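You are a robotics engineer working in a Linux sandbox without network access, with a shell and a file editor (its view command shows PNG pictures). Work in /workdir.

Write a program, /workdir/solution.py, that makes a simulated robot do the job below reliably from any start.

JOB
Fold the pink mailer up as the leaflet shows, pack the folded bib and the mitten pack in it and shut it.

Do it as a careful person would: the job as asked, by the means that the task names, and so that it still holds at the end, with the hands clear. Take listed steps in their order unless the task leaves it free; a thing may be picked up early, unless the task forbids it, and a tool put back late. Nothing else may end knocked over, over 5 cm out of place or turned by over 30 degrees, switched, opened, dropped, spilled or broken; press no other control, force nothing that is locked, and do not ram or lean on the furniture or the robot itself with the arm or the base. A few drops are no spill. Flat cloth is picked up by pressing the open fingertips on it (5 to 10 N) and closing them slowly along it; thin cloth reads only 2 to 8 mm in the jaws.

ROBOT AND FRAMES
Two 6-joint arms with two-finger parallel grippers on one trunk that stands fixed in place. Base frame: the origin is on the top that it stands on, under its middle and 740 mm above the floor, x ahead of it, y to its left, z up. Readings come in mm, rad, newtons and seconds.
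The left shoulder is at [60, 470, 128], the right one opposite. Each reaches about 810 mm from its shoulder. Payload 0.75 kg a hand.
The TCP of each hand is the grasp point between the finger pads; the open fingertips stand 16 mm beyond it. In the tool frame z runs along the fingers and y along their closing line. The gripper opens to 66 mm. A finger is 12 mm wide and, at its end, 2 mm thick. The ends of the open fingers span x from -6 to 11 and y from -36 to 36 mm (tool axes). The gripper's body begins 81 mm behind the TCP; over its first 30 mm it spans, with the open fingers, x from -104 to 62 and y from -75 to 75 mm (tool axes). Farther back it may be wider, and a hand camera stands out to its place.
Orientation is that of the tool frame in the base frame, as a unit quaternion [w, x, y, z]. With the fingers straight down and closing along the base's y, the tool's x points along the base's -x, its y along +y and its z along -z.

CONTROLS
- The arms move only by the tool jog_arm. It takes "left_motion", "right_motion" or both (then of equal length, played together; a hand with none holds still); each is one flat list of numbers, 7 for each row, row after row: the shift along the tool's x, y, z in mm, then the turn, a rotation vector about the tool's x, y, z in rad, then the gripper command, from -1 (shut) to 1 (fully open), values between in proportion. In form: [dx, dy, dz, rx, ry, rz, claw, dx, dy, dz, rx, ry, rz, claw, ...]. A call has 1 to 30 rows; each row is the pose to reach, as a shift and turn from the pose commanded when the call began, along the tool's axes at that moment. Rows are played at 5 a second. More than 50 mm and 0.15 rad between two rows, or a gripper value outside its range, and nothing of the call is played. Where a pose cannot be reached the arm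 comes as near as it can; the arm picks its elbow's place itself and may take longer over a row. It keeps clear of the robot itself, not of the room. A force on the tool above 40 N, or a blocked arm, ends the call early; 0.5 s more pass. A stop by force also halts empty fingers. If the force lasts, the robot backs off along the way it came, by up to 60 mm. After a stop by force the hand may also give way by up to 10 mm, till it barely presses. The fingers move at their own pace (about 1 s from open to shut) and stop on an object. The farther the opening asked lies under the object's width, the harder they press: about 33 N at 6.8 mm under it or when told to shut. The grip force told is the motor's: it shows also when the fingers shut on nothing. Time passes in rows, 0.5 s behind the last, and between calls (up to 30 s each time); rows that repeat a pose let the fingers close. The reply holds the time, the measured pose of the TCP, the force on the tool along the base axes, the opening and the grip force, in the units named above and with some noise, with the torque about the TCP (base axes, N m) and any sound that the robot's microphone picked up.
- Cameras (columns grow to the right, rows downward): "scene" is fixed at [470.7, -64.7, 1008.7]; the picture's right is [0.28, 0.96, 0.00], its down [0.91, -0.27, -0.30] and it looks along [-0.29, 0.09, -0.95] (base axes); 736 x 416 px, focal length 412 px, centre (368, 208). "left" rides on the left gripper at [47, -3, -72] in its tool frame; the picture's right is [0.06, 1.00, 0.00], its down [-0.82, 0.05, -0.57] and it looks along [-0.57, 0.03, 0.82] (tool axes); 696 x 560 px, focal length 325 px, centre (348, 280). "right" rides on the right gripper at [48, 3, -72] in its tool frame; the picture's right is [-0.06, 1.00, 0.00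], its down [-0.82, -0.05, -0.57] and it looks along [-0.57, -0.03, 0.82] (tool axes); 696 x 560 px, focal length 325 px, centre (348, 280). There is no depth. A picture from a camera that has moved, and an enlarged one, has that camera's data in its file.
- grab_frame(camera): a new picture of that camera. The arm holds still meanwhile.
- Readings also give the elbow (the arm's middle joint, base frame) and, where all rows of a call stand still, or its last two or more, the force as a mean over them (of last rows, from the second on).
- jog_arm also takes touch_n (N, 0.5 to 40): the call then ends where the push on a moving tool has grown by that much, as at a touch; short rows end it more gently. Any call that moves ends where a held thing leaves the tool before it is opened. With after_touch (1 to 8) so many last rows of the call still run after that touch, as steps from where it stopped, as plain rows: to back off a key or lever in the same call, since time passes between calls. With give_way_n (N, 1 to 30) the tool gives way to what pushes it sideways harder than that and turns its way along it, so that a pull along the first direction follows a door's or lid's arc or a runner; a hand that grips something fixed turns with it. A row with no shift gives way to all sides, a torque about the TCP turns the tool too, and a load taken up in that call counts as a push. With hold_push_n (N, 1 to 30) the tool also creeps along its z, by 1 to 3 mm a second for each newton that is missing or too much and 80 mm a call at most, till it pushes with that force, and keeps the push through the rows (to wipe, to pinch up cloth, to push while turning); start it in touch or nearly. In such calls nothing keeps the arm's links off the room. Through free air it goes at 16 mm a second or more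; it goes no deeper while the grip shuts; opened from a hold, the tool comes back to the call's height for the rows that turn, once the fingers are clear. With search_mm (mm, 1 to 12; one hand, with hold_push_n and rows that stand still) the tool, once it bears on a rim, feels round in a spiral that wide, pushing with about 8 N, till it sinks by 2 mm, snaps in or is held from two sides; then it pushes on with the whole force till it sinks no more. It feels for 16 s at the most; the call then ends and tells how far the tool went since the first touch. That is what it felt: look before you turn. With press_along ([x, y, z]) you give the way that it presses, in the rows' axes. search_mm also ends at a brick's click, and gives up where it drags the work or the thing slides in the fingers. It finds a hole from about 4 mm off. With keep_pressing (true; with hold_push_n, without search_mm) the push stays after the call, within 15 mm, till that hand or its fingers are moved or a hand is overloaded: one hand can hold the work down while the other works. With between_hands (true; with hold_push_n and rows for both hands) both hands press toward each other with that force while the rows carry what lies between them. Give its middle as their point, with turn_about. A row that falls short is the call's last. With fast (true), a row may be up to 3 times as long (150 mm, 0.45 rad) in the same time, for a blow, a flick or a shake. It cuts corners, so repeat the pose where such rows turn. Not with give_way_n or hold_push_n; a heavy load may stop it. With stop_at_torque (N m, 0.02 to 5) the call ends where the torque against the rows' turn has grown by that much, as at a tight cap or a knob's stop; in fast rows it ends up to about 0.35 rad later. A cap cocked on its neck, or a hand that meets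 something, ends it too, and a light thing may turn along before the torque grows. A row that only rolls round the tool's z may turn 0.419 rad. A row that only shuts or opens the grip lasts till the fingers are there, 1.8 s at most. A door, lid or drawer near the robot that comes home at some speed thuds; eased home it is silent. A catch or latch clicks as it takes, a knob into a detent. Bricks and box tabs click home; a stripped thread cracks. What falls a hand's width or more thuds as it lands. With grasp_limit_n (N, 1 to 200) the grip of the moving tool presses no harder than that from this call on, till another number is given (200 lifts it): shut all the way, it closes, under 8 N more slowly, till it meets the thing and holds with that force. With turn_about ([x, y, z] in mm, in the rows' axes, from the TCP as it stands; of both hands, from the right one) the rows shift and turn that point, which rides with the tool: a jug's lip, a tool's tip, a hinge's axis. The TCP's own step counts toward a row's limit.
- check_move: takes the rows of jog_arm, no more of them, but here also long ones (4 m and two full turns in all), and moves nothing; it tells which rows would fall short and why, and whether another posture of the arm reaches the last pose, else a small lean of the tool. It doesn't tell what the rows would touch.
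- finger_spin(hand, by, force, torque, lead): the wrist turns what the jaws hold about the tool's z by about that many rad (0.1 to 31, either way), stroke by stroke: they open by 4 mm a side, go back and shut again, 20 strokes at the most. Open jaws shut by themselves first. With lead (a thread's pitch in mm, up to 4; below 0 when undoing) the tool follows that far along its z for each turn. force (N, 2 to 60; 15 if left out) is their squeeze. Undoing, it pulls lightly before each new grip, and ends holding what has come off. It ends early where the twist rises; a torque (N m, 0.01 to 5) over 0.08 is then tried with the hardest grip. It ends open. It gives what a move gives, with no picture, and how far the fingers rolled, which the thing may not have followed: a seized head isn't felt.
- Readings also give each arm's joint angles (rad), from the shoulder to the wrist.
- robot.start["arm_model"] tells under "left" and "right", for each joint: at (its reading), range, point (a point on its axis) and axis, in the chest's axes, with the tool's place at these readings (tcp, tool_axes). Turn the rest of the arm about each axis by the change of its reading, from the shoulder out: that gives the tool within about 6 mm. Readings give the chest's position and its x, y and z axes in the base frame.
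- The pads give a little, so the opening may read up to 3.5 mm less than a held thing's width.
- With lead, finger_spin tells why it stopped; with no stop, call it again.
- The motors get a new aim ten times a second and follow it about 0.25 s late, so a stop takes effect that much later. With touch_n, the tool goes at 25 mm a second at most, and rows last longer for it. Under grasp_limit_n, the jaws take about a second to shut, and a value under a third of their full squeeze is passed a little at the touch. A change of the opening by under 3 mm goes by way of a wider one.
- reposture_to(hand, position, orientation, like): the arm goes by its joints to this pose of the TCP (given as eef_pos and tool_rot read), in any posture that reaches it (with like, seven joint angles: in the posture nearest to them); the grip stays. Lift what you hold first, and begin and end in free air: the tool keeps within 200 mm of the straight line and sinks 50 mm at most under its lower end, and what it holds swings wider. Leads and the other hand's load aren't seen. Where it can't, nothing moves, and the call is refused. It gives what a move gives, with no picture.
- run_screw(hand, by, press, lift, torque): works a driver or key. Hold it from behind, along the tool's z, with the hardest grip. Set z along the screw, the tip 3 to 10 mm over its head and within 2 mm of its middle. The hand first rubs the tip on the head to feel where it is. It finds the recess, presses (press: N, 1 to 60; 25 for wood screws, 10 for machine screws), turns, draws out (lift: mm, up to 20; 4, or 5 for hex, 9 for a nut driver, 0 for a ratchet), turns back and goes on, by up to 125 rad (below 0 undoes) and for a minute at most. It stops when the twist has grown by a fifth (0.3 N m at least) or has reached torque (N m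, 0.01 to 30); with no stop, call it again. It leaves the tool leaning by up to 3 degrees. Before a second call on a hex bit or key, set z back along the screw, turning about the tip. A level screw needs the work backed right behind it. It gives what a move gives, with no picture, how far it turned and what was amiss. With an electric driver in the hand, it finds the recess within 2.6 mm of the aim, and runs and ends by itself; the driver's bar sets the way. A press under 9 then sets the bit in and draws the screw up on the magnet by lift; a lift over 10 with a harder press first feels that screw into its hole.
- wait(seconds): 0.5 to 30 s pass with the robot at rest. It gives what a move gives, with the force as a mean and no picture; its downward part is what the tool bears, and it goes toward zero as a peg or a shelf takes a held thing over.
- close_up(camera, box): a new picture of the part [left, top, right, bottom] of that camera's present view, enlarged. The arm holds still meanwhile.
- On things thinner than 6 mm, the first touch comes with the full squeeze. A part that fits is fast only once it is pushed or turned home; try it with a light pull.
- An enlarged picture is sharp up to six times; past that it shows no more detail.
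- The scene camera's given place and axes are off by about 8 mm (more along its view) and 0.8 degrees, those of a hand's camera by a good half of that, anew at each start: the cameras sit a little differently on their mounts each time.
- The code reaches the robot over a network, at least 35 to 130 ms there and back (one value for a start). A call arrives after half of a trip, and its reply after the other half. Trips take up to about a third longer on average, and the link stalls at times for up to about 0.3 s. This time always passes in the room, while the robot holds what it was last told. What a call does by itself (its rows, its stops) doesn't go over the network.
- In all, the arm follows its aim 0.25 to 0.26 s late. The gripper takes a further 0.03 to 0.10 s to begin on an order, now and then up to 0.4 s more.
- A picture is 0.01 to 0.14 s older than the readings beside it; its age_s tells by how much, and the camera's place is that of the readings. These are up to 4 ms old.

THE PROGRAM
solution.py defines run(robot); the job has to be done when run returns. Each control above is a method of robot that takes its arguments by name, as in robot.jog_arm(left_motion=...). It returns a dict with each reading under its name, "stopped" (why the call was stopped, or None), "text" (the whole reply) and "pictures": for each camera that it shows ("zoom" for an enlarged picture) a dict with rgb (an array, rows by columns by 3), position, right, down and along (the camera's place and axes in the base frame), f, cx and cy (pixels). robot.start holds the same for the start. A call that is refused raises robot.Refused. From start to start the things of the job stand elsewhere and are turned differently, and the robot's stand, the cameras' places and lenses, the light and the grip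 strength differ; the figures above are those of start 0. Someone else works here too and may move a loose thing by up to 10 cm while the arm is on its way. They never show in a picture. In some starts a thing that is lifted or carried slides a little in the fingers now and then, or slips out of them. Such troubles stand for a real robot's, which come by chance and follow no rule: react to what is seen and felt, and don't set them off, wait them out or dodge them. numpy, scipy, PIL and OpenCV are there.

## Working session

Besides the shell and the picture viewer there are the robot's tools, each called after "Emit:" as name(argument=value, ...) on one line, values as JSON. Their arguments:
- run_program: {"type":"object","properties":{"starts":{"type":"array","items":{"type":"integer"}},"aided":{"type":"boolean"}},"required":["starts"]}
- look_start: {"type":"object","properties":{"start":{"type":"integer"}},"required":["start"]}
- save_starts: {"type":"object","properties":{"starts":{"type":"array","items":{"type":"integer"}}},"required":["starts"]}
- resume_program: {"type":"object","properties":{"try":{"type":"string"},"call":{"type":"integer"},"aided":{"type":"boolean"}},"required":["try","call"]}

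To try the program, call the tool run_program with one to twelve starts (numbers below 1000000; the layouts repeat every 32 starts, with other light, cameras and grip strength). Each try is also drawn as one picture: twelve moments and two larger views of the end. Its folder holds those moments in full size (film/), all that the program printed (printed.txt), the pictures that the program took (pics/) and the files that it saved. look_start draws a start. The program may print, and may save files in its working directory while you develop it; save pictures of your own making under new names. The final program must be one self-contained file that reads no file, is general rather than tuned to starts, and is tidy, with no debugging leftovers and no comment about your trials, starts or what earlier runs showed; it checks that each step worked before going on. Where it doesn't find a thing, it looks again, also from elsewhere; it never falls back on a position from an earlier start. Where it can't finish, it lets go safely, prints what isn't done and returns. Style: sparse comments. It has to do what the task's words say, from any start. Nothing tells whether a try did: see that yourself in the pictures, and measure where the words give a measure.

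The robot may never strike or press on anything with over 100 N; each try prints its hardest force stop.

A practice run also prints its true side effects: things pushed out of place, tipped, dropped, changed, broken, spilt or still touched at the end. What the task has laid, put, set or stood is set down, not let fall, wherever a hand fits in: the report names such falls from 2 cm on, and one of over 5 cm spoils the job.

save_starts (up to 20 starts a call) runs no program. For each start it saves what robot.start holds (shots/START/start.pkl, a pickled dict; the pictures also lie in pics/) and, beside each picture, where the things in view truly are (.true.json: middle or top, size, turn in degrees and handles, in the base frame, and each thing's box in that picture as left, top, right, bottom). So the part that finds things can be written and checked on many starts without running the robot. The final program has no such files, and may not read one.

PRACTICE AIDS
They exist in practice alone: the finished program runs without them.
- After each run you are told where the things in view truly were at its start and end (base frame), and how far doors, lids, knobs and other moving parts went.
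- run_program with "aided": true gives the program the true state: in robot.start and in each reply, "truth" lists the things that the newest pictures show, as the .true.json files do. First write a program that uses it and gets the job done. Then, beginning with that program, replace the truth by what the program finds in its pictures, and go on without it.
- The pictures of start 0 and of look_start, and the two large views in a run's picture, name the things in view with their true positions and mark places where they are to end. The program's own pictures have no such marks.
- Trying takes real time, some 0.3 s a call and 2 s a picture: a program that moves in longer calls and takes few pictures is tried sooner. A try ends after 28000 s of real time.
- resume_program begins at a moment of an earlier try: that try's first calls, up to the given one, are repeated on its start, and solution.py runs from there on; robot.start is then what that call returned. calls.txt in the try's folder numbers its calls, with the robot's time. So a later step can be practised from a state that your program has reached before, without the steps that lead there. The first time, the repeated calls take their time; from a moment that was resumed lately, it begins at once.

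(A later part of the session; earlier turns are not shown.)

```bash
cd /workdir && wc -l src/*.py dev/*.py solution.py && cat dev/mk.sh && cat dev/dbg.py && cat dev/full.py && cat dev/x4.py
```

```text
   106 src/a_geom.py
   287 src/b_arm.py
   159 src/c_vision.py
    90 src/d_calib.py
   243 src/e_card.py
   142 src/e_look.py
   279 src/f_fold.py
   200 src/g_pack.py
   236 src/h_job.py
   210 dev/b_arm_old.py
    18 dev/c1.py
    34 dev/c2.py
    28 dev/c3.py
    12 dev/c4.py
    13 dev/c5.py
    10 dev/c6.py
     9 dev/c7.py
   119 dev/dbg.py
    64 dev/dry.py
    26 dev/dry2.py
    26 dev/dry3.py
    15 dev/e1.py
    33 dev/e10.py
    29 dev/e11.py
    35 dev/e12.py
    53 dev/e13.py
    46 dev/e14.py
    23 dev/e15.py
    19 dev/e16.py
    19 dev/e17.py
    15 dev/e18.py
    17 dev/e19.py
    22 dev/e2.py
     9 dev/e20.py
     9 dev/e21.py
     9 dev/e22.py
    11 dev/e23.py
    11 dev/e24.py
    18 dev/e25.py
    21 dev/e26.py
    22 dev/e27.py
    12 dev/e28.py
    11 dev/e29.py
    30 dev/e3.py
    10 dev/e30.py
     5 dev/e31.py
    17 dev/e4.py
    20 dev/e5.py
    26 dev/e6.py
    24 dev/e7.py
    27 dev/e8.py
    24 dev/e9.py
     6 dev/ed.py
   108 dev/f_fold_old.py
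   265 dev/f_fold_v2.py
     2 dev/full.py
    11 dev/g1.py
    18 dev/g2.py
    16 dev/g3.py
    24 dev/g4.py
    29 dev/g5.py
    75 dev/geo.py
    16 dev/items1.py
    15 dev/items2.py
    15 dev/k1.py
    14 dev/k2.py
    23 dev/k3.py
    20 dev/k4.py
    11 dev/k5.py
    13 dev/k6.py
   104 dev/lib.py
     9 dev/lib2.py
     7 dev/lib3.py
    14 dev/lk.py
     6 dev/load.py
    13 dev/mont.py
    17 dev/o2.py
    25 dev/o3.py
    13 dev/o4.py
    18 dev/o5.py
    26 dev/ortho.py
    19 dev/p1.py
    16 dev/r1.py
    17 dev/s1.py
    42 dev/s2.py
    15 dev/v1.py
    29 dev/v2.py
    12 dev/v3.py
    24 dev/v4.py
    14 dev/v5.py
    66 dev/vis.py
     4 dev/x1.py
    11 dev/x2.py
     4 dev/x3.py
     9 dev/x4.py
  1870 solution.py
  6038 total
#!/bin/bash
# mk.sh experiment.py [state.pkl | run_dir:call:name ...]
cd /workdir
cat src/[a-y]_*.py dev/dbg.py > solution.py
e=$1; shift
python3 - "$@" >> solution.py <<'P'
import sys
a=sys.argv[1:]
if a and ':' not in a[0]: print('BLOB =',repr(open(a[0],'rb').read()))
elif a:
    B={}
    for x in a:
        d,n,f=x.split(':'); t=[float(l.split()[1]) for l in open(f'runs/{d}/calls.txt') if l.split()[0]==n][0]
        B[t]=open(f'runs/{d}/{f}.pkl','rb').read(); print('#',x,t); print(x,t,file=sys.stderr)
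    print('BLOB =',repr(B))
P
cat $e >> solution.py
python3 -m py_compile solution.py


# ---- development helpers
import pickle, os, collections
np.set_printoptions(precision=1, suppress=True, linewidth=200)
TRUTH = {}
SEEN = set()
def short(n): return n.replace('pink mailer ', '').replace('right ', 'R').replace('left ', 'L').replace(' wall', '').replace('wall ', '').replace(' ', '_')
class Spy:
    def __init__(s, robot): s._r = robot; s.start = robot.start; s.Refused = robot.Refused; s.calls = 0; s.note(robot.start)
    def note(s, r):
        if 'truth' in r:
            SEEN.clear()
            for t in r['truth']: TRUTH[short(t['name'])] = t; SEEN.add(short(t['name']))
        if r.get('stopped'): print('   STOP', r['stopped'][:150])
        extra = [l[:160] for l in r['text'].split('\n') if l and 'left_eef_pos' in r and not l.startswith(('clock', 'left_', 'right_', 'chest', 'left joints', 'right joints', 'stop'))]
        if extra: print('   TXT', extra)
        return r
    def __getattr__(s, n):
        def f(**k): s.calls += 1; return s.note(getattr(s._r, n)(**k))
        return f
def true_box():
    m = TRUTH['pink_mailer']; return flat(*m['centre'][:2], m['yaw'] - 90)
def angles():
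    m = TRUTH.get('pink_mailer')
    if not m: return ''
    return ' '.join(f"{n[:3]}:{fm(TRUTH[n]['centre'],0)},{TRUTH[n]['yaw']:.0f},t{TRUTH[n]['tilt']}" for n in ('folded_bib','mitten_pack') if n in TRUTH) + ' ' + f"B{m['centre'][0]:.0f},{m['centre'][1]:.0f},{m['centre'][2]:.0f} {m['yaw']-90:.0f}° " + (f"t{m['tilt']} " if m['tilt'] else '') + ' '.join(f"{n}={t['now']:.0f}" for n, t in sorted(TRUTH.items()) if abs(t.get('now', 0)) > 0.4)
def fm(v,n=1): return ','.join(f'{x:.{n}f}' for x in np.round(v,n)+0)
def show(rig, tag, box, *hands):
    o = f"#{rig.robot.calls} {tag}"
    for h in hands:
        a = rig[h]; T = inv(box) @ a.tip; G = inv(box) @ a.target
        o += f" |{h[0]} {fm(G[:3,3],0)} e {fm(T[:3,3]-G[:3,3])} F {fm(box[:3,:3].T@a.force,0)}" + (f" w{a.opening:.1f}" if 0.5<a.opening<65 else '')
    print(o, '|', angles())
def save(rig, name, **more):
    pickle.dump(dict(more, arms=rig.arms if False else {h: {k: v for k, v in vars(a).items()} for h, a in rig.arms.items()}), open(name + '.pkl', 'wb'))
    print('saved', name, 'at call', rig.robot.calls)
def restore(robot, blob):
    d = pickle.loads(blob); rig = Rig.__new__(Rig); rig.robot = robot; rig.reply = robot.start; rig.arms = {}; rig.clicks = 0
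    for h, v in d['arms'].items():
        a = Arm.__new__(Arm); vars(a).update(v); rig.arms[h] = a
        q = a.q; a.read(robot.start)
        off = apart(a.tip_at(q), a.tip)[0]; print('  restore', h, round(off,1))
        if off > 6:
            a.grip = -1 if a.opening < 8 else grip_for(a.opening); a.rebase()
    return rig, d
import atexit
LOG = []
_play = Rig.play
def _logged(s, tracks, *a, **k):
    r = _play(s, tracks, *a, **k)
    LOG.append(dict(call=s.robot.calls, moved=list(tracks), reply={k: v for k, v in s.reply.items() if k not in ('pictures', 'text')},
                    **{h: dict(q=x.q, aim=x.aim, command=x.command, heading=x.heading.copy(), n=len(tracks.get(h, [])), last=[t[0] for t in tracks.get(h, [])[-3:]]) for h, x in s.arms.items()}))
    return r
Rig.play = _logged
def dump_log(): pickle.dump(LOG, open('log.pkl', 'wb'))
JOB = [None]
def note(rig, tag, hand=None, more=None):
    box = JOB[0].base if JOB[0] else np.eye(4)
    o = f"#{rig.robot.calls} {tag}"
    if hand:
        a = rig[hand]; T = inv(box) @ a.tip; G = inv(box) @ a.target
        o += f" {hand[0]} {fm(G[:3,3],0)} e {fm(T[:3,3]-G[:3,3],0)} P {fm(box[:3,:3].T@a.push,0)} F{np.linalg.norm(rig['left'].force):.0f}/{np.linalg.norm(rig['right'].force):.0f}" + (f" w{a.opening:.0f}" if 0.5<a.opening<65 else '')
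    if more is not None and tag != 'follow': o += ' ' + fm(more)
    now = angles().split(); print(o, '|', ' '.join(w for w in now if w not in PREV)); PREV[:] = now
PREV = []
def resume(robot):
    quiet()
    robot = Spy(robot); rig, d = restore(robot, BLOB if isinstance(BLOB, bytes) else BLOB[min(BLOB, key=lambda t: abs(t - robot.start['clock']))]); job = Job.__new__(Job); JOB[0] = job
    job.robot, job.rig, job.base, job.bias = robot, rig, d['blank'], d.get('bias'); job.angles = defaultdict(float, d.get('angles', {}))
    job.packs, job.scene, job.scene_fix, job.lead = {}, None, np.eye(4), 'left'; vars(job).update(d.get('more', {})); return job
def quiet():
    import sys
    if not DRY[0] and os.getcwd() != '/tmp': sys.stdout = open('log.txt', 'w', buffering=1)
def begin(robot):
    quiet()
    job = JOB[0] = Job(Spy(robot)); job.bias = None; return job
def relook(job):
    if 'centre' not in TRUTH.get('pink_mailer', {}): return
    if job.bias is None: job.bias = job.base @ inv(true_box())
    e = inv(job.bias @ true_box()) @ job.base
    if np.linalg.norm(e[:2,3]) > 3 or abs(yaw_of(e)) > 2: print('  relook off', fm(e[:2,3]), round(yaw_of(e),1))
    job.base = job.bias @ true_box()
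    for k, v in true_angles().items(): job.angles[k] = v
def tname(k): return {'flap': 'tuck_flap'}.get(k, k.replace('left ', 'R').replace('right ', 'L').replace('wing', 'lid_wing').replace(' ', '_'))
def true_angles(): return {k: TRUTH[tname(k)]['now'] for k in panels(collections.defaultdict(float)) if tname(k) in TRUTH and k != 'base'}
def keep(job, name):
    more = {k: v for k, v in vars(job).items() if k not in ('robot', 'rig', 'base', 'bias', 'angles')}
    if more['scene']: more['scene'] = dict(more['scene'], rgb=np.zeros(more['scene']['rgb'].shape[:2] + (0,), 'u1'))
    save(job.rig, name, blank=job.base, bias=job.bias, angles=dict(job.angles), more=more)
ASSUME = {}
TOUCH = set()
def EV(k,d): return float(os.environ.get(k,d))

DRY = [False]
AB = {n: ''.join(w[0] for w in n.split()) if ' ' in n else n for n in CREASES}
_fit = fit_mailer; FITS = []
def fit_mailer(*a):
    r = _fit(*a); FITS.append((a, r)); return r
def looked(job, before, expected, doubts, agreement):
    x = FITS[-1][1][0]; o = f"#{job.robot.calls} look x{len(FITS)} {fm(x[:3],0)} ag{agreement:.2f} " + ' '.join(f"{AB[n]}={job.angles[n]:.0f}" for p in doubts for n in PARTS[p][0])
    t = None
    if 'centre' in TRUTH.get('pink_mailer', {}):
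        if job.bias is None: job.bias = job.base @ inv(true_box())
        T = job.bias @ true_box(); A = true_angles(); t = np.r_[T[:2, 3], yaw_of(T), [A.get(k, 0) for k in CREASES]]; e = x - t
        if np.hypot(*e[:2]) > 2.5 or abs(e[2]) > 1.5: o += ' ERR ' + fm(e[:3]) + ('' if 'pink_mailer' in SEEN else ' stale')
        o += ''.join(f' !{AB[n]}{x[i+3]:.0f}/{t[i+3]:.0f}' for i, n in enumerate(CREASES) if abs(e[i+3]) > (7 if n in ('front', 'back', 'lid') else 15) and tname(n) in SEEN)
    pickle.dump(dict(fits=FITS, true=t, seen=set(SEEN)), open(f'see{job.robot.calls:03d}.pkl', 'wb')); FITS.clear()
    now = angles().split(); print(o, '|', ' '.join(w for w in now if w not in PREV)); PREV[:] = now
def begun(job, name, n):
    print(f"== {name} ({n}) call {job.robot.calls} t={job.rig.reply['clock']:.0f}")
    if not DRY[0]:
        import io, contextlib
        with contextlib.redirect_stdout(io.StringIO()): keep(job, f'state{job.robot.calls:03d}')
VARIANT = dict(rb=True, lean=(7, 0))
def pick(job, table):
    m = TRUTH['pink_mailer']; s = min(LAYOUT, key=lambda k: np.hypot(*np.subtract(LAYOUT[k], m['centre'][:2])))
    VARIANT.update(table.get(s, {})); print('start', s, VARIANT)
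LAYOUT = {0: (220, 46), 1: (287, -10), 2: (265, 45), 3: (238, 10), 4: (192, -13), 5: (201, 48), 6: (193, -96), 7: (219, -74), 8: (162, 25), 9: (191, -3), 10: (240, -73), 11: (176, -59), 12: (159, -60), 13: (187, 24), 14: (150, 59), 15: (172, 68), 16: (171, -91), 17: (217, 59), 18: (254, 45), 19: (188, 11), 20: (152, -13), 21: (245, -27), 22: (198, -5), 23: (183, -31), 24: (247, -23), 25: (213, 45), 26: (204, 52), 27: (214, -49), 28: (176, -36), 29: (184, -55), 30: (172, 21), 31: (169, 53)}
def run(robot):
    main(begin(robot))
_se = solve_errors
def solve_errors(rig, views, corners, blank):
    pickle.dump(dict(arms={h: dict(vars(a)) for h, a in rig.arms.items()}, views=views, corners=corners, blank=blank), open('calib.pkl', 'wb'))
    return _se(rig, views, corners, blank)
class Enough(BaseException): pass
def roll_wall(c, stand): raise Enough
def run(robot):
    try: main(begin(robot))
    except Enough: pass
```

```bash
cd /workdir && cat src/f_fold.py
```

```text
# ---------------------------------------------------------------- folding

STANDING = 15  # from this angle on, the fingers get round the ear of a wall without help
WING_IN = 68  # from this angle on, the lid hides a wing from the front


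def pry(c, x, edge, length, lift):
    """Lift a flat flap by pushing on its edge toward its crease and carrying that edge upward."""
    arm, holder = c.rig[c.hand], c.rig[c.other]

    def at(y, z):
        return fingertip(leaning(-90, 20, 90), (x, y, z), -Z)

    def reached():
        return (c.local(arm.tip) - at(0, 0))[1:3, 3]

    def braced(step, force):
        return {c.hand: [step], c.other: [Step(held.T, held.push + force * c.axis(Y))]}

    held = Step(holder.target, holder.push)
    c.go(at(edge + 12, 25), 66)
    c.move(40, at(edge + 8, 7), c.step(at(edge + 6, 1.5), -3 * Z), c.step(at(edge + 2, 1.5), vec(0, -3, -4)))
    c.both(15, braced(c.step(at(edge, 1.5), vec(0, -12, -4)), 4))
    note(c.rig, "edge", c.hand, reached())
    c.move(15, c.step(at(*reached()), vec(0, -13, -3)))
    y, z = reached()
    note(c.rig, "pry", c.hand, reached())

    def arc(a):
        return c.step(at(y + length * (cosd(a) - 1), z + length * sind(a)), -13 * vec(0, cosd(a), sind(a)))

    c.move(15, arc(0), arc(6), hold=0)
    c.move(35, *map(arc, np.linspace(6, lift, 6)))
    note(c.rig, "pried", c.hand)
    c.job.robot.wait(seconds=1.5)
    end = c.local(arm.target)
    c.both(50, braced(c.step(end), 0))
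    c.move(70, pose(p=(0, 10, 5)) @ end, at(edge + 12, z + length * sind(lift) + 5))


def ear_grip(angle, bend=None, skew=23, spot=(87, 104)):
    """Fingers on an ear from its free end; it bends as its wall turns, which keeps the hand off the table."""
    bend = np.interp(angle, (0, 45, 90, 120, 155), (41, 35, 5, -12, -32)) if bend is None else bend
    return ear(angle, bend) @ pose(frame((-sind(skew), -cosd(skew), 0), -X), (*spot, HINGE))


def turning(c, base, angle):
    return c.step(ear_grip(angle), -np.interp(angle, (0, 90, 150), (2, 3, 8)) * Z, base=base)


def under_ear(y, z):
    return fingertip(ear_grip(0, skew=0)[:3, :3], (80, y, z), -Z, 36)


def ear_way(c, stand):
    return [c.world(under_ear(156, 26)), c.world(ear_grip(0)), *[turning(c, stand, a).T for a in (0, 75, 155)]]


def pinch_ear(c, stand, lifted=None):
    """Pass a finger under a raised ear and shut; the other hand may lift the blank for that."""
    first, *then = ear_way(c, stand)
    travel(c.job, c.hand, first, 36, then)
    if lifted:
        c.move(60, lifted[0], hand=c.other)
    c.move(50, under_ear(150, 6), under_ear(145, 4.5))
    c.move(35, under_ear(120, 4.5))
    if apart(c.rig[c.hand].tip, c.rig[c.hand].target)[0] > 8:
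        raise Failed("the finger did not get under the ear")
    c.move(35, ear_grip(0))
    if lifted:
        c.move(50, *lifted[1:], hand=c.other)
    c.pinch(c.hand); note(c.rig, "pinched", c.hand)


def pinch_standing_ear(c, stand):
    grip = ear_grip(c.job.angles[ENDS[c.end]])
    c.go(grip @ back(55), 44, [grip, turning(c, stand, 75), turning(c, stand, 155)])
    c.move(60, grip)
    c.pinch(c.hand); note(c.rig, "pinched standing", c.hand)


def roll_wall(c, stand):
    """With an ear in the fingers: draw the mailer to a place, overfold the wall and set it upright."""
    job, start, top = c.job, c.job.base, 152 if c.end > 0 else 155
    angle = job.angles[ENDS[c.end]] * (job.angles[ENDS[c.end]] >= STANDING)
    c.move(60, *[turning(c, blend(start, stand, t), angle) for t in (0.25, 0.5, 0.75, 1)])
    job.base, job.angles[ENDS[c.end]], job.angles[f"{c.hand} {ENDS[c.end]} ear"] = stand, 86, -12
    c.move(60, *[turning(c, stand, a) for a in np.linspace(angle + 10, top, 15)], hold=20)
    if c.end < 0:  # this crease has to bear the lid, and sets better when held
        job.robot.wait(seconds=30)
    note(c.rig, "rolled", c.hand)
    c.move(60, *[turning(c, stand, a) for a in np.linspace(top, 90, 7)])
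    c.move(40, ear_grip(90))
    c.rig.grip(c.hand, 30)
    c.move(80, ear_grip(90) @ back(60))


def fold_ear(c):
    """One finger sweeps an ear round its crease, then both squeeze it against its wall."""
    panel, R = wall(c.job.angles[ENDS[c.end]]), frame((-sind(27), -cosd(27), 0), -X)

    def at(y, depth):
        return fingertip(wall(90)[:3, :3] @ R, (apply(panel, (79, y, depth))[0], y, 26), -X)

    def straddle(opening):
        return wall(max(87, c.job.angles[ENDS[c.end]])) @ pose(R, (84, 64, opening / 2 + 0.5))

    # Pushed low and far out, or else the wall gives way and jams the ear on the table.
    sweep = [c.step(at(86.5 + 41 * cosd(a), 41 * sind(a) - 1), -vec(cosd(a), sind(a), 0) * a / 40) for a in range(15, 121, 15)]
    c.go(at(123, -24) @ back(32), 66, [at(123, -24), straddle(11)])
    c.move(70, at(123, -24), at(125, -4))
    c.move(35, *sweep)
    c.move(50, straddle(11))
    c.rig.grip(c.hand, 11)
    c.job.robot.wait(seconds=4)
    note(c.rig, "squeezed", c.hand)
    c.rig.grip(c.hand, 42)
    c.move(50, straddle(44), straddle(44) @ back(35))
    c.move(90, straddle(44) @ back(85))
    c.job.angles[f"{c.hand} {ENDS[c.end]} ear"] = 90


def raise_side(c):
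    """The holding hand tips the mailer up so that a finger gets under the side wall and can crease it."""
    def at(y, z, lean):
        return fingertip(leaning(-90, lean, 90), (20, y, z), -Z)

    def arc(a):
        return c.step(at(89.5 + 108 * cosd(a), HINGE + 108 * sind(a), np.interp(a, (25, 90), (58, 25))), vec(0, -sind(a), cosd(a)))

    seat = c.seat
    lifted = crease_y(-220, 2) @ crease_x(-54, 10) @ crease_x(54, -4) @ seat
    c.go(at(245, 25, 58), 66, [at(200, 6, 58), arc(45), arc(90)])
    c.both(60, {c.hand: [c.step(at(238, 6, 58))], c.other: [c.step(lifted)]})
    note(c.rig, "lifted", c.other)
    c.move(60, at(199, 6, 58))
    c.both(50, {c.hand: [arc(12), arc(20)], c.other: [c.step(seat), c.step(seat, CLAMP_PUSH)]})
    note(c.rig, "under", c.hand)
    c.move(70, *map(arc, range(30, 91, 10)), hold=12)
    note(c.rig, "raised", c.hand)
    c.move(100, *[Step(arc(a).T) for a in (75, 60, 45, 34)], at(250, 50, 45))
    c.job.angles[c.hand + " outer"] = 45
    note(c.rig, "off", c.hand)


def roll_side(c, lean):
    """One finger rolls the inner wall over the ears while the other backs the outer wall."""
    def at(y, z, lean, opening=66, push=(0, 0), finger=-Y):
        return c.step(fingertip(leaning(-90, lean, 90), (17, y, z), finger, opening), vec(0, *push), opening)

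    creases, seat = PARTS[c.hand + " side"][0], c.seat
    over = [at(88 - (46 + a / 15) * sind(a), 65 + (46 + a / 15) * cosd(a), 31, push=(-2 * cosd(a), -2 * sind(a)))
            for a in range(15, 91, 15)]
    if sum(c.job.angles[name] for name in creases[1:]) < 60:
        start, *rise = [at(90 + r * cosd(a), HINGE + r * sind(a), 32, push=(-a / 90 * (r < 120), 0))
                        for r, a in ((130, 28), (108, 34), (108, 48), (108, 62), (108, 76), (108, 90))]
    else:  # the wall has been rolled before and has sprung open
        start, *rise = [at(*way, finger=Y) for way in ((175, 46, 64), (127, 23, 64), (117, 32, 62), (104, 38, 48), (91, 37, 35))]
        over = over[-1:]
    hook = [at(35, 52, 24, 64, (0, -2)), at(39, 38, 17, 56, (0, -2)), at(47, 27, 9, 45, (0, -1))]
    # The tabs ride up on the floor before they reach their slots, so the inner finger rises.
    home = [at(56, 22, 3, 35), at(64, 20, 0, 26), at(71, 22, 5, 19), at(76, 23, 6, 13), at(80, 23, 3, 9)]
    c.go(c.local(start.T), 66, rise + over + hook + home)
    # With the front wall leaning out, its ear props the side wall's top and keeps the tabs high.
    c.both(80, {c.hand: rise, c.other: [c.step(crease_x(54, -lean) @ seat, CLAMP_PUSH)]})
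    c.move(45, *over, hold=5); note(c.rig, "over", c.hand)
    c.move(35, *hook, *home, hold=3); note(c.rig, "home", c.hand)
    if c.rig[c.hand].opening > 15 and c.rig.grip(c.hand, 9) > 15:
        c.job.angles.update(zip(creases, (48, 54, 40)))
        c.move(50, at(60, 30, 5, 40), at(42, 60, 28), at(42, 90, 35), at(100, 100, 60))
        raise Failed("the inner wall jammed")
    c.job.angles.update(zip(creases, (90, 86, 94)))
    c.move(40, c.step(seat, CLAMP_PUSH), hand=c.other)
    c.rig.grip(c.hand, 0, grasp_limit_n=10); note(c.rig, "pinched", c.hand)
    c.move(60, at(84, 23, 0, 0, (0, -10)), at(84, 14, 0, 0, (0, -22)), hold=5); note(c.rig, "pressed", c.hand)
    c.move(100, at(84, max(c.local(c.rig[c.hand].tip)[2, 3], 4), 0, 0, (0, -6))); note(c.rig, "eased", c.hand)
    c.rig.grip(c.hand, 30, grasp_limit_n=200); note(c.rig, "opened", c.hand)
    c.move(90, at(70, 72, 0, 30), pose(p=(15, 10, 25)) @ c.local(at(70, 72, 0, 30).T)); note(c.rig, "left it", c.hand)


def seat_side(c, x=14):
    """Press on the rolled wall's top till its tabs click into the floor."""
    top = pose(rot(Y, 11) @ leaning(-90, 7, 180), (x, 83, 67))
    c.go(pose(p=30 * Z) @ top, 4, [top])
    c.move(50, top)
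    c.move(60, c.step(top, -22 * Z), hold=6); note(c.rig, "seated", c.hand)
    c.move(90, top, pose(p=40 * Z) @ top)


def lid_of(c):
    return wall(c.job.angles["back"]) @ crease_x(116.7, c.job.angles["lid"])


def crease_flap(c, top=104):
    """Pinch the tuck flap by its side and turn it about its crease."""
    def at(angle):
        return lid_of(c) @ crease_x(222.5, angle) @ pose(frame((-sind(15), -cosd(15), 0), -X), (254, 50, HINGE))

    start, rest = c.job.angles["flap"], 0.6 * (top - 10)
    c.go(at(start) @ back(50), 50, [at(start), at(top / 2), at(top)])
    c.move(90, at(start))
    c.pinch(c.hand); note(c.rig, "pinched", c.hand)
    c.move(70, *map(at, np.linspace(start, top, 8)), hold=15); note(c.rig, "turned", c.hand)
    c.move(70, *map(at, np.linspace(top, rest, 4)))
    c.rig.grip(c.hand, 30)
    c.move(100, at(rest) @ back(95))
    c.job.angles["flap"] = rest


def fold_wing(c):
    """One finger sweeps a wing round its crease, then both squeeze it against the lid."""
    lid, R = lid_of(c), frame((-sind(15), -cosd(15), 0), -X)
    pushed = wall(91) @ crease_x(116.7, c.job.angles["lid"])  # the lid gives way as far as the back wall can

    def at(panel, y, depth, turn, push=NO_PUSH):
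        return c.step(panel @ fingertip(rot(X, -turn) @ R, (168, y, depth), Z), panel[:3, :3] @ push)

    def straddle(opening):
        return lid @ pose(R, (168, 50, opening / 2 + 0.5))

    start = at(lid, 120, -22, 16)
    sweep = [at(pushed, y, depth, turn, vec(0, *push)) for y, depth, turn, *push in (
        (120, 16, 16, 0, 2), (116, 30, 16, -0.5, 2.5), (109, 40, 16, -1.5, 2), (98, 45, 16, -2, 1),
        (84, 42, 10, -2.5, 0), (67, 33, 0, -2.5, -1), (53, 23, 0, -2, -1.5))]
    c.go(c.local(start.T) @ back(35), 66, [start, sweep[3], straddle(11)])
    c.move(70, start, at(lid, 120, -4, 16))
    c.move(35, *sweep); note(c.rig, 'sweep', c.hand)
    c.move(50, straddle(11))
    c.rig.grip(c.hand, 11)
    c.job.robot.wait(seconds=4)
    note(c.rig, "squeezed", c.hand)
    c.rig.grip(c.hand, 42)
    c.move(50, straddle(44), straddle(44) @ back(35))
    c.move(90, straddle(44) @ back(85))
    c.job.angles[c.hand + " wing"] = 92


def shut_lid(c):
    """The front finger steers the flap behind the front wall while the rear one drives the lid home."""
    def lid_at(angle):
        return mirror(-1, 1) @ wall(89) @ crease_x(116.7, angle)

    def touch(panel, x, finger, lean, opening, push, off=0):
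        point = apply(panel, (x, -30, -off)) + 2.4 * rot(Y, lean)[:, 2]
        return c.step(fingertip(rot(Y, lean) @ leaning(-90, 28, 180), point, finger, opening), push, opening)

    def on_flap(lid, flap, lean, opening, on_flap=0, on_lid=0, off=0):
        panel = lid_at(lid) @ crease_x(222.5, flap)
        return touch(panel, 260, X, lean, opening, on_flap * panel[:3, 2] + on_lid * lid_at(lid)[:3, 2], off)

    def on_lid(lid, lean, force=0, opening=62, off=0):
        return touch(lid_at(lid), 182, -X, lean, opening, force * lid_at(lid)[:3, 2], off)

    lid, flap = c.job.angles["lid"] + c.job.angles["back"] - 89, c.job.angles["flap"]
    steer = [on_flap(max(a, lid + 6), max(b, flap + 8), *rest) for a, b, *rest in (
        (8, 60, 5, 64, 1.5), (18, 78, 2, 55, 2), (30, 94, -4, 48, 2.5, 1), (38, 106, -4, 48, 3, 2), (46, 114, 4, 46, 3, 3),
        (54, 118, 11, 46, 3, 3), (61, 118, 18, 46, 3, 3), (67, 115, 26, 46, 2.5, 3))]
    # The jaws open on the way, or else the front finger stays hooked under the flap.
    press = [on_lid(*way) for way in ((71, 14, 5, 46), (77, 4, 6, 55), (85, -5, 6), (93, -8, 8)) if way[0] > min(lid, 90)]
    if lid > 60 and flap > 85:
        start, opening, way = on_lid(lid, 0, off=30), 62, [on_lid(lid, 0)] + press
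    else:
        start, opening, way = on_flap(lid, flap, 5, 64, off=22), 64, [on_flap(lid, flap, 5, 64)] + steer + press
    rim = pose(leaning(90, 45, 90), (0, -85, 65.5))
    c.go(pose(p=(0, -15, 25)) @ rim, 0, [rim], hand=c.other)
    c.move(40, rim, c.step(rim, -16 * Z), hand=c.other); note(c.rig, "rim", c.other)
    c.go(c.local(start.T), opening, way)
    c.job.angles.update(back=90, lid=35, flap=72)  # where they spring back to, should this fail
    for step in way:
        c.move(40, step); note(c.rig, "steered", c.hand)
        lag = (step.T - c.rig[c.hand].tip)[:3, 3]
        if np.linalg.norm(lag) > 18 and lag @ step.push > 0:
            raise Failed("the lid is caught")
    c.move(40, way[-1], hold=20); note(c.rig, "pressed", c.hand)
    c.move(60, on_lid(93, -8), on_lid(92, -8, off=40))
    c.move(60, rim, pose(p=(0, -15, 25)) @ rim, hand=c.other)
    c.job.angles.update(back=90, lid=90, flap=90)
```

```bash
cd /workdir && cat src/h_job.py && cat src/b_arm.py
```

```text
# ---------------------------------------------------------------- the job

class Job:
    """What is known of the room: the mailer's pose and crease angles, and where the packs are."""

    def __init__(self, robot):
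        self.robot, self.rig = robot, Rig(robot)
        self.base, self.angles = np.eye(4), defaultdict(float)
        self.packs, self.packed, self.cleared, self.tries = {}, {}, set(), defaultdict(int)
        self.scene, self.scene_fix, self.surveyed = robot.start["pictures"]["scene"], np.eye(4), False

    def view(self, camera, box=None):
        """A new picture and the true pose of its camera."""
        picture = self.rig.picture(camera, box)
        if camera == "scene":
            return picture, self.scene_fix @ camera_pose(picture)
        arm = self.rig[camera]
        return picture, arm.correction(arm.q) @ camera_pose(picture) @ arm.mount

    def close_view(self, margin=30):
        P = apply(inv(self.scene_fix @ camera_pose(self.scene)), card_points(self))
        uv, border = pixels(self.scene, P), margin * self.scene["f"] / P[:, 2].mean()
        return self.view("scene", np.clip([uv.min(0) - border, uv.max(0) + border], 0, self.scene["rgb"].shape[1::-1]).ravel())


def survey(job):
    """Find the blank, and use it to calibrate the arms and the cameras."""
    job.rig.swing({hand: parked(job.rig[hand]) for hand in HANDS})
    job.base, _ = find_blank(*job.view("scene"))
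    picture, camera = job.close_view()
    before = fit_blank(picture, inv(camera) @ job.base)[0]
    job.base = calibrate(job.rig, job.base)
    after, _, share = fit_blank(job.close_view()[0], before); note(job.rig, "scene", None, [share * 10, *apart(before, after)])
    if share < 0.4 or np.greater(apart(before, after), (4, 0.02)).any():
        raise Failed("the blank was not seen well")
    job.scene_fix, job.surveyed = job.base @ inv(after) @ inv(camera_pose(picture)), True


def clear_table(job):
    for name in PACKS:
        if name not in job.packs:
            search(job, name)
    for name in PACKS:
        if name not in job.cleared:
            set_aside(job, name, *fetch(job, name, (0, 25, -25)))
            job.cleared.add(name)


def first_corner(job):
    """The front ear that lies well back from the table's edge, and in its hand's reach."""
    yaw = yaw_of(job.base)
    for hand in HANDS[::1 if yaw + np.clip(job.base[1, 3] / 4, -10, 10) > 0 else -1]:
        c, stand = Corner(job, hand), flat(205, 0, -10 * SIDE[hand])
        first, *then = ear_way(c, stand)
        with suppress(Failed):
            job.rig[hand].posture(first, then)
            return c, stand
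    raise Failed("no front ear is in reach")


def fold_front(job):
    c, stand = first_corner(job)
    if job.angles["front"] < STANDING:
        c.hold(leaning(90, 15, -90), 78, -30, 26)
        if look(job) > 6:
            raise Failed("the mailer has moved")
        pry(c, 78, 135, 50, 38)
        job.angles[c.hand + " front ear"] = 18
        look(job)
        pinch_ear(c, stand)
        c.let_go()
        park(job, c.other)
    else:
        pinch_standing_ear(c, stand)
    roll_wall(c, stand)


def fold_back(job):
    hand = HANDS[int(yaw_of(job.base) > 0)]
    front, c, stand = Corner(job, hand), Corner(job, hand, -1), flat(222, 48 * SIDE[hand], -46 * SIDE[hand])
    front.clamp(stand, CLAMP @ flat(0, 0, 180))
    look(job)
    if job.angles["back"] < STANDING:
        seat = front.seat
        pinch_ear(c, stand, [front.step(crease_x(-280, 6) @ seat), front.step(seat), front.step(seat, CLAMP_PUSH)])
    else:
        pinch_standing_ear(c, stand)
    front.unclamp()
    park(job, c.other)
    roll_wall(c, stand)


def open_ears(job, hand):
    return [end for end, name in ENDS.items() if job.angles[f"{hand} {name} ear"] < 75]


def fold_ears(job):
    hand = next(hand for hand in HANDS[::1 if yaw_of(job.base) > 0 else -1] if open_ears(job, hand))
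    c, folded = Corner(job, hand), []
    c.clamp(flat(215, 0, -6 * SIDE[hand]))
    for end in open_ears(job, hand):
        look(job, *folded)
        fold_ear(Corner(job, hand, end))
        folded.append(f"{hand} {ENDS[end]} ear")
    c.unclamp()


def side_stands(job, hand):
    outer, top, inner = (job.angles[name] for name in PARTS[hand + " side"][0])
    return outer > 78 and top + inner > 150


def fold_side(job, hand):
    c = Corner(job, hand)
    c.clamp(flat(215, 0, -6 * SIDE[hand]))
    look(job)
    if job.angles[hand + " outer"] < 25 and job.angles[hand + " top"] < 30:
        raise_side(c)
        look(job, hand + " side")
        if job.angles[hand + " outer"] < 20:
            raise Failed("the side wall stayed down")
    clicks = job.rig.clicks
    roll_side(c, 7 * (job.tries[f"lock the {hand} side"] % 2 == 0))
    for x in (14, 0, 30):
        seat_side(c, x)
        if job.rig.clicks >= clicks + 2:
            break
    c.unclamp()
    if side_stands(job, c.other):
        park(job, hand)
        seat_side(Corner(job, c.other))


def pack_up(job, name):
    if name not in job.packs:
        check_packed(job, name, "scene")
    if name not in job.packed:
        put_in(job, name)


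def lid_stand(hand):
    return flat(230, -20 * SIDE[hand], -6 * SIDE[hand])


def fold_lid_parts(job, hand):
    front, c = Corner(job, hand), Corner(job, hand, -1)
    front.clamp(lid_stand(hand), MID_CLAMP)
    look(job)
    if job.angles["flap"] < 42:
        crease_flap(c)
        look(job, "flap")
    if job.angles[hand + " wing"] < WING_IN:
        fold_wing(c)
    front.unclamp()
    park(job, c.other)
    front.go(pose(leaning(-170, 28, 180), (62, 108, 190)), 66)
    look(job, hand + " wing", hand=hand)


def shut(job):
    c = Corner(job, "right")
    attempt(job, "shut the lid", shut_lid, c)
    look(job, "lid")
    c.go(pose(leaning(-90, 28, 180), (10, 220, 70)), 66)
    look(job, "lid", hand=c.hand)


def withdraw(job):
    """Set down what is held, let go and draw the hands back from wherever they are."""
    rig, near = job.rig, cKDTree(things_points(job))
    for hand, arm in rig.arms.items():
        for _ in range(12):
            if arm.grip > -1 or arm.opening < 40 or arm.target[2, 3] < 9 or apart(arm.tip, arm.target)[0] > 5:
                break
            rig.move(50, **{hand: [pose(p=-min(10, arm.target[2, 3] - 7) * Z) @ arm.target]})
    for arm in sorted(rig.arms.values(), key=lambda arm: (apart(arm.tip, arm.target)[0] < 9, np.linalg.norm(arm.push))):
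        hand = arm.hand
        if arm.push.any() or arm.tip[2, 3] < 40 or near.query(hand_points(arm.tip, arm.opening))[0].min() < 12:
            rig.move(60, **{hand: [arm.tip]})
            rig.grip(hand, min(66, max(arm.opening + 12, 30)), grasp_limit_n=200)
            with suppress(Failed):
                rig.move(70, **{hand: [arm.target @ back(40), pose(p=10 * Z) @ arm.target @ back(55)]}); note(rig, "withdrawn", hand)


def attempt(job, name, action, *arguments):
    try:
        action(*arguments)
    except (Failed, job.robot.Refused) as trouble:
        print(f"{name}: {trouble}")
        withdraw(job)
    park(job, *HANDS)


def steps(job):
    """In order: what is to be done, whether it is, how it is done, the parts to look at afterwards and the tries allowed."""
    a, ears = job.angles, [name for name in PARTS if name.endswith("ear")]
    sides = [hand + " side" for hand in HANDS]
    yield "find the mailer", job.surveyed, survey, [], 3
    yield "move the packs aside", len(job.cleared) == len(PACKS), clear_table, [], 6
    yield "raise the front wall", a["front"] > 70, fold_front, ["front"], 6
    yield "raise the back wall", a["back"] > 70, fold_back, ["back"], 5
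    yield "fold in the ears", not any(open_ears(job, hand) for hand in HANDS), fold_ears, ears, 7
    for i, hand in enumerate(HANDS):
        yield f"lock the {hand} side", side_stands(job, hand), partial(fold_side, hand=hand), sides[:i + 1], 5
    for name in PACKS:
        yield f"pack the {name}", name in job.packed, partial(pack_up, name=name), [], 5
    for hand in HANDS:
        placed = hand == "left" or apart(job.base, lid_stand(hand))[0] < 35
        done = a["flap"] > 42 and a[hand + " wing"] >= WING_IN and placed or a["lid"] > 14
        yield f"crease the flap and the {hand} wing", done, partial(fold_lid_parts, hand=hand), ["flap"], 5
    yield "shut the lid", a["lid"] + a["back"] > 173 and a["flap"] > 78, shut, [], 5


def work(job):
    tries = job.tries
    while to_do := [step for step in steps(job) if not step[1]]:
        name, _, action, parts, allowed = to_do[0]
        tries[name] += 1; begun(job, name, tries[name])
        if tries[name] > allowed:
            return
        attempt(job, name, action, job)
        if job.surveyed and action is not shut:
            look(job, *parts)


def main(job):
    try:
        work(job)
    except (Failed, job.robot.Refused) as trouble:
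        print(trouble)
        with suppress(Failed, job.robot.Refused):
            withdraw(job)
    undone = [name for name, done, *_ in steps(job) if not done]
    print("Not done: " + ", ".join(undone) if undone else "The mailer is packed and shut.")


# ---------------------------------------------------------------- arms

TIP = vec(2.5, 0, 17.0)  # middle of the fingertips in the tool frame
TURNING = [0, 1, 3, 4, 5, 6]
STIFFNESS = vec(80, 265, 227, 25, 40, 10.4) * 1000  # N mm / rad
LAG = np.radians([(0, 0.34), (0.1, 0.058), (0.105, 0.064), (0.55, 0.09), (0.5, 0.09), (0, 0.28)])
NO_PUSH = np.zeros(3)


class Arm:
    """Kinematics of one arm, with its calibration and its lag behind the command."""

    def __init__(self, hand, start):
        model, chest = start["arm_model"][hand], np.array(start["chest position"])
        self.hand, self.side = hand, SIDE[hand]
        self.zero = np.array(model["at"])[TURNING]
        self.limits = np.array(model["range"])[TURNING]
        self.points = np.array(model["point"])[TURNING] + chest
        self.axes = np.array([unit(model["axis"][i]) for i in TURNING])
        self.home = pose(orthonormal(np.array(model["tool_axes"]).T), model["tcp"] + chest)
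        self.set_errors(np.zeros(17))
        self.lag = LAG.copy()
        self.lags, self.grip = [], 1.0
        self.read(start)
        self.rebase()

    def rebase(self):
        """Estimate the command that holds the arm where it has stopped."""
        self.aim, self.heading, self.anchored = self.q, np.zeros(6), False
        self.command = self.row(self.q, NO_PUSH, self.grip)

    def set_errors(self, x):
        """Foot pose (6), joint offsets (5) and camera mount (6)."""
        foot = pose(p=self.points[0])
        self.errors = x
        self.foot = foot @ twist(x[:6]) @ inv(foot)
        self.offsets = np.radians(np.r_[0, x[6:11]])
        self.mount = twist(x[11:17])

    def chain(self, q):
        R, t, points, axes = np.eye(3), np.zeros(3), [], []
        for point, axis, angle in zip(self.points, self.axes, q - self.zero):
            points.append(R @ point + t)
            axes.append(R @ axis)
            R = R @ expm(axis * angle)
            t = points[-1] - R @ point
        return pose(R, t) @ self.home, np.array(points), np.array(axes)

    def nominal(self, q):
        return self.chain(q)[0]

    def inverse(self, T, q):
        weight = vec(1, 1, 1, 200, 200, 200)
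        for _ in range(50):
            now, points, axes = self.chain(q)
            e = np.r_[T[:3, 3] - now[:3, 3], logm(T[:3, :3] @ now[:3, :3].T)] * weight
            if np.linalg.norm(e) < 0.03:
                break
            J = np.c_[np.cross(axes, now[:3, 3] - points), axes].T * weight[:, None]
            d = np.linalg.solve(J.T @ J + 30 * np.eye(6), J.T @ e)
            q = np.clip(q + d * min(1, 0.3 / abs(d).max()), *self.limits.T)
        return q, np.linalg.norm(e)

    def tip_at(self, q):
        return self.foot @ self.nominal(q + self.offsets) @ pose(p=TIP)

    def solve(self, T, q=None):
        """Joint readings that put the fingertips truly at T, and the miss."""
        seed = (self.aim if q is None else q) + self.offsets
        q, miss = self.inverse(inv(self.foot) @ T @ pose(p=-TIP), seed)
        return q - self.offsets, miss

    def posture(self, T, then=()):
        """Joint readings for T from which the further poses can be followed, with the forearm rolled least."""
        def roomy(q, miss):
            return miss < 1 and np.minimum(q - self.limits[:, 0], self.limits[:, 1] - q).min() > 0.08

        def leads_on(q):
            for A, B in zip((T, *then), then):
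                for t in (0.25, 0.5, 0.75, 1):
                    q, miss = self.solve(blend(A, B, t), q)
                    if not roomy(q, miss):
                        return False
            return True

        found = [self.solve(T, np.r_[self.zero[:3], turn, bend, roll])
                 for turn in (0, 2, -2) for bend in (1.2, -0.9) for roll in (0, 2, -2)]
        for q in sorted((q for q, miss in found if roomy(q, miss)), key=lambda q: abs(q[3]) + (q[4] * self.aim[4] < 0) / 2):
            if leads_on(q):
                return q
        raise Failed(f"the {self.hand} hand cannot reach {np.round(T[:3, 3])}")

    def correction(self, q):
        return self.foot @ self.nominal(q + self.offsets) @ inv(self.nominal(q))

    @property
    def tip(self):
        return self.tip_at(self.q)

    @property
    def target(self):
        return self.tip_at(self.aim)

    def read(self, reply):
        w, x, y, z = reply[self.hand + "_tool_rot"]
        self.reading = pose(Rotation.from_quat([x, y, z, w]).as_matrix(), reply[self.hand + "_eef_pos"])
        self.q = self.inverse(self.reading, np.array(reply[self.hand + "_joint angles"])[TURNING])[0]
        self.opening = reply[self.hand + "_grip_width"]
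        self.force = np.array(reply[self.hand + "_wrist_force"])

    def gravity(self, q):
        T, points, axes = self.chain(q)
        masses = [(1, (points[1] + points[2]) / 2, 1.4), (2, (points[2] + points[4]) / 2, 1.0),
                  (3, points[4], 0.45), (5, T[:3, 3] - 115 * T[:3, 2], 1.0)]
        torque = np.zeros(6)
        for last, centre, mass in masses:
            lever = (centre - points[:last + 1]) * mass * 9.81e-3
            torque[:last + 1] += axes[:last + 1, 1] * lever[:, 0] - axes[:last + 1, 0] * lever[:, 1]
        return torque

    def drag(self, q):
        """What each joint's lag is made of: the weight on it, and friction that grows with that weight."""
        torque = self.gravity(q)
        return np.c_[torque, -self.heading * (1 + abs(torque) * (0, 1, 1, 0, 0, 0))]

    def learn_lag(self):
        """Fit sag and friction to the lags seen after moves through free air."""
        self.lags.append((self.drag(self.q), abs(self.heading) > 0.99, self.q - self.inverse(self.command, self.q)[0]))
        drag, moved, lag = map(np.array, zip(*self.lags[-40:]))
        for j, trust in enumerate((1.5, 6, 6, 3, 2, 2)):
            A, b = np.r_[drag[moved[:, j], j], np.eye(2) * trust], np.r_[lag[moved[:, j], j], LAG[j] * trust]
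            self.lag[j] = np.linalg.lstsq(A, b, rcond=None)[0]

    def jacobian(self, q):
        T, points, axes = self.chain(q)
        return self.foot[:3, :3] @ np.cross(axes, apply(T, TIP) - points).T

    def row(self, q, push, grip):
        """Take q as the next aim and give the commanded pose that leads there and pushes so."""
        self.heading = np.clip(self.heading + (q - self.aim) / np.radians(0.05), -1, 1)
        self.aim, self.push, self.grip = q, push, grip
        lead = push @ self.jacobian(q) / STIFFNESS - (self.drag(q) * self.lag).sum(1)
        return self.nominal(np.clip(q + lead, *self.limits.T))


def grip_for(opening):
    return min(1.0, opening / 33 - 1)


class Step:
    """A fingertip pose to reach, the push to give there and the grip command."""

    def __init__(self, T, push=NO_PUSH, grip=None):
        self.T, self.push, self.grip = T, np.asarray(push, float), grip


class Rig:
    """Moves both hands along true fingertip poses."""

    def __init__(self, robot):
        self.robot = robot
        self.arms = {hand: Arm(hand, robot.start) for hand in HANDS}
        self.reply, self.clicks = robot.start, 0

    def __getitem__(self, hand):
        return self.arms[hand]

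    def take(self, reply):
        self.reply = reply
        self.clicks += reply["text"].count("click")
        for arm in self.arms.values():
            arm.read(reply)

    def picture(self, camera, box=None):
        if box is None:
            return self.robot.grab_frame(camera=camera)["pictures"][camera]
        return self.robot.close_up(camera=camera, box=[int(v) for v in box])["pictures"]["zoom"]

    def anchor(self, hand, q=None):
        """Go by the joints to a posture; this also makes the command known, from which rows count."""
        arm = self[hand]
        q = arm.aim if q is None else q
        before, T = (arm.aim, arm.heading), arm.row(q, NO_PUSH, arm.grip)
        x, y, z, w = Rotation.from_matrix(T[:3, :3]).as_quat().tolist()
        try:
            self.take(self.robot.reposture_to(hand=hand, position=T[:3, 3].tolist(), orientation=[w, x, y, z],
                                              like=np.insert(q, 2, 0).tolist()))
        except self.robot.Refused:
            arm.aim, arm.heading = before
            raise
        if self.reply["stopped"]:
            arm.rebase()
            raise Blocked("an arm was stopped on its way")
        arm.command, arm.anchored = T, True

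    def play(self, tracks, hold=1, **options):
        """Run lists of (joints, push, grip); tells whether they ran to their end."""
        count = max(map(len, tracks.values())) + hold
        for first in range(0, count, 30):
            motions, last = {}, {}
            for hand, track in tracks.items():
                arm, rows = self[hand], []
                for i in range(first, min(count, first + 30)):
                    last[hand] = arm.row(*track[min(i, len(track) - 1)])
                    step = inv(arm.command) @ last[hand]
                    rows += [*step[:3, 3], *logm(step[:3, :3]), arm.grip]
                motions[hand + "_motion"] = [float(v) for v in rows]
            self.take(self.robot.jog_arm(**motions, **options))
            for hand in tracks:
                self[hand].command = last[hand]
            if self.reply["stopped"] or "out of reach" in self.reply["text"]:
                rest = {hand: [(arm.aim, arm.push, arm.grip)] for hand, arm in self.arms.items()}
                for arm in self.arms.values():
                    arm.rebase()
                slip = re.search(r"row (\d+).*left the tool", self.reply["stopped"] or "")
                if slip:
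                    row = max(first + int(slip[1]) - 2, 0)
                    rest.update({hand: track[min(row, len(track) - 1):] for hand, track in tracks.items()})
                    if all(np.less(apart(self[hand].tip, self[hand].tip_at(rest[hand][0][0])), (25, 0.1)).all() for hand in tracks):
                        return self.play(rest, hold, **options)
                return False
        return True

    def move(self, speed=100, hold=1, options={}, **paths):
        """Straight lines through the given steps or poses, at speed mm/s."""
        tracks = {hand: [] for hand in paths}
        now = {hand: (self[hand].target, self[hand].aim, self[hand].push, self[hand].grip) for hand in paths}
        turn = min(0.1, 0.03 + speed / 1000)
        for i in range(max(map(len, paths.values()))):
            goals = {hand: path[min(i, len(path) - 1)] for hand, path in paths.items()}
            goals = {hand: goal if isinstance(goal, Step) else Step(goal) for hand, goal in goals.items()}
            count = 1
            for hand, goal in goals.items():
                shift, angle = apart(now[hand][0], goal.T)
                rise = np.linalg.norm(goal.push - now[hand][2])
                count = max(count, int(max(shift / (speed / 5), angle / turn, rise / 1.5) + 0.99))
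            for hand, goal in goals.items():
                T, q, push, grip = now[hand]
                grip = grip if goal.grip is None else goal.grip
                for t in np.arange(1, count + 1) / count:
                    q, miss = self[hand].solve(blend(T, goal.T, t), q)
                    if miss > 3:
                        raise Failed(f"the {hand} hand cannot reach {np.round(goal.T[:3, 3])}")
                    tracks[hand].append((q, push + (goal.push - push) * t, grip))
                now[hand] = goal.T, q, goal.push, grip
        return self.play(tracks, hold, **options)

    def allows(self, hand, first, *then):
        """Asks whether the arm keeps clear of the robot on the way to a pose and through the further ones."""
        arm, rows = self[hand], []
        try:
            goal = arm.posture(first, then)
        except Failed:
            return False
        for q in [arm.aim + (goal - arm.aim) * t for t in np.linspace(0.1, 1, 10)] + [arm.solve(T, goal)[0] for T in then]:
            step = inv(arm.command) @ arm.nominal(q)
            rows += [*step[:3, 3], *logm(step[:3, :3]), 1]
        return "short" not in self.robot.check_move(**{hand + "_motion": [float(v) for v in rows]})["text"]

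    def grip(self, hand, opening, **options):
        arm = self[hand]
        self.play({hand: [(arm.aim, arm.push, grip_for(opening))]}, hold=2 + int(abs(arm.opening - opening) / 14), **options)
        return arm.opening

    def swing(self, goals, grips={}):
        """Through free air, by the joints."""
        count = 1
        for hand, q in goals.items():
            arm = self[hand]
            if q[4] * arm.aim[4] < 0.05:
                self.anchor(hand, q + (arm.aim - q) * min(1, 0.02 / (abs(arm.aim - q).max() + 1e-6)))
            way = [arm.nominal(arm.aim + (q - arm.aim) * t) for t in np.linspace(0, 1, 9)]
            for A, B in zip(way, way[1:]):
                d, a = apart(A, B)
                count = max(count, int(8 * max(d / 36, a / 0.115)) + 1)
        shares = np.r_[np.arange(1, count) / count, 1 - 0.3 / count, 1]
        if not self.play({hand: [(self[hand].aim + (q - self[hand].aim) * t, NO_PUSH, grips.get(hand, self[hand].grip))
                                 for t in shares] for hand, q in goals.items()}, hold=2):
            raise Blocked("an arm was stopped on its way")
        for hand in goals:
            if self[hand].anchored:
                self[hand].learn_lag()
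            else:
                with suppress(self.robot.Refused):
                    self.anchor(hand)
```

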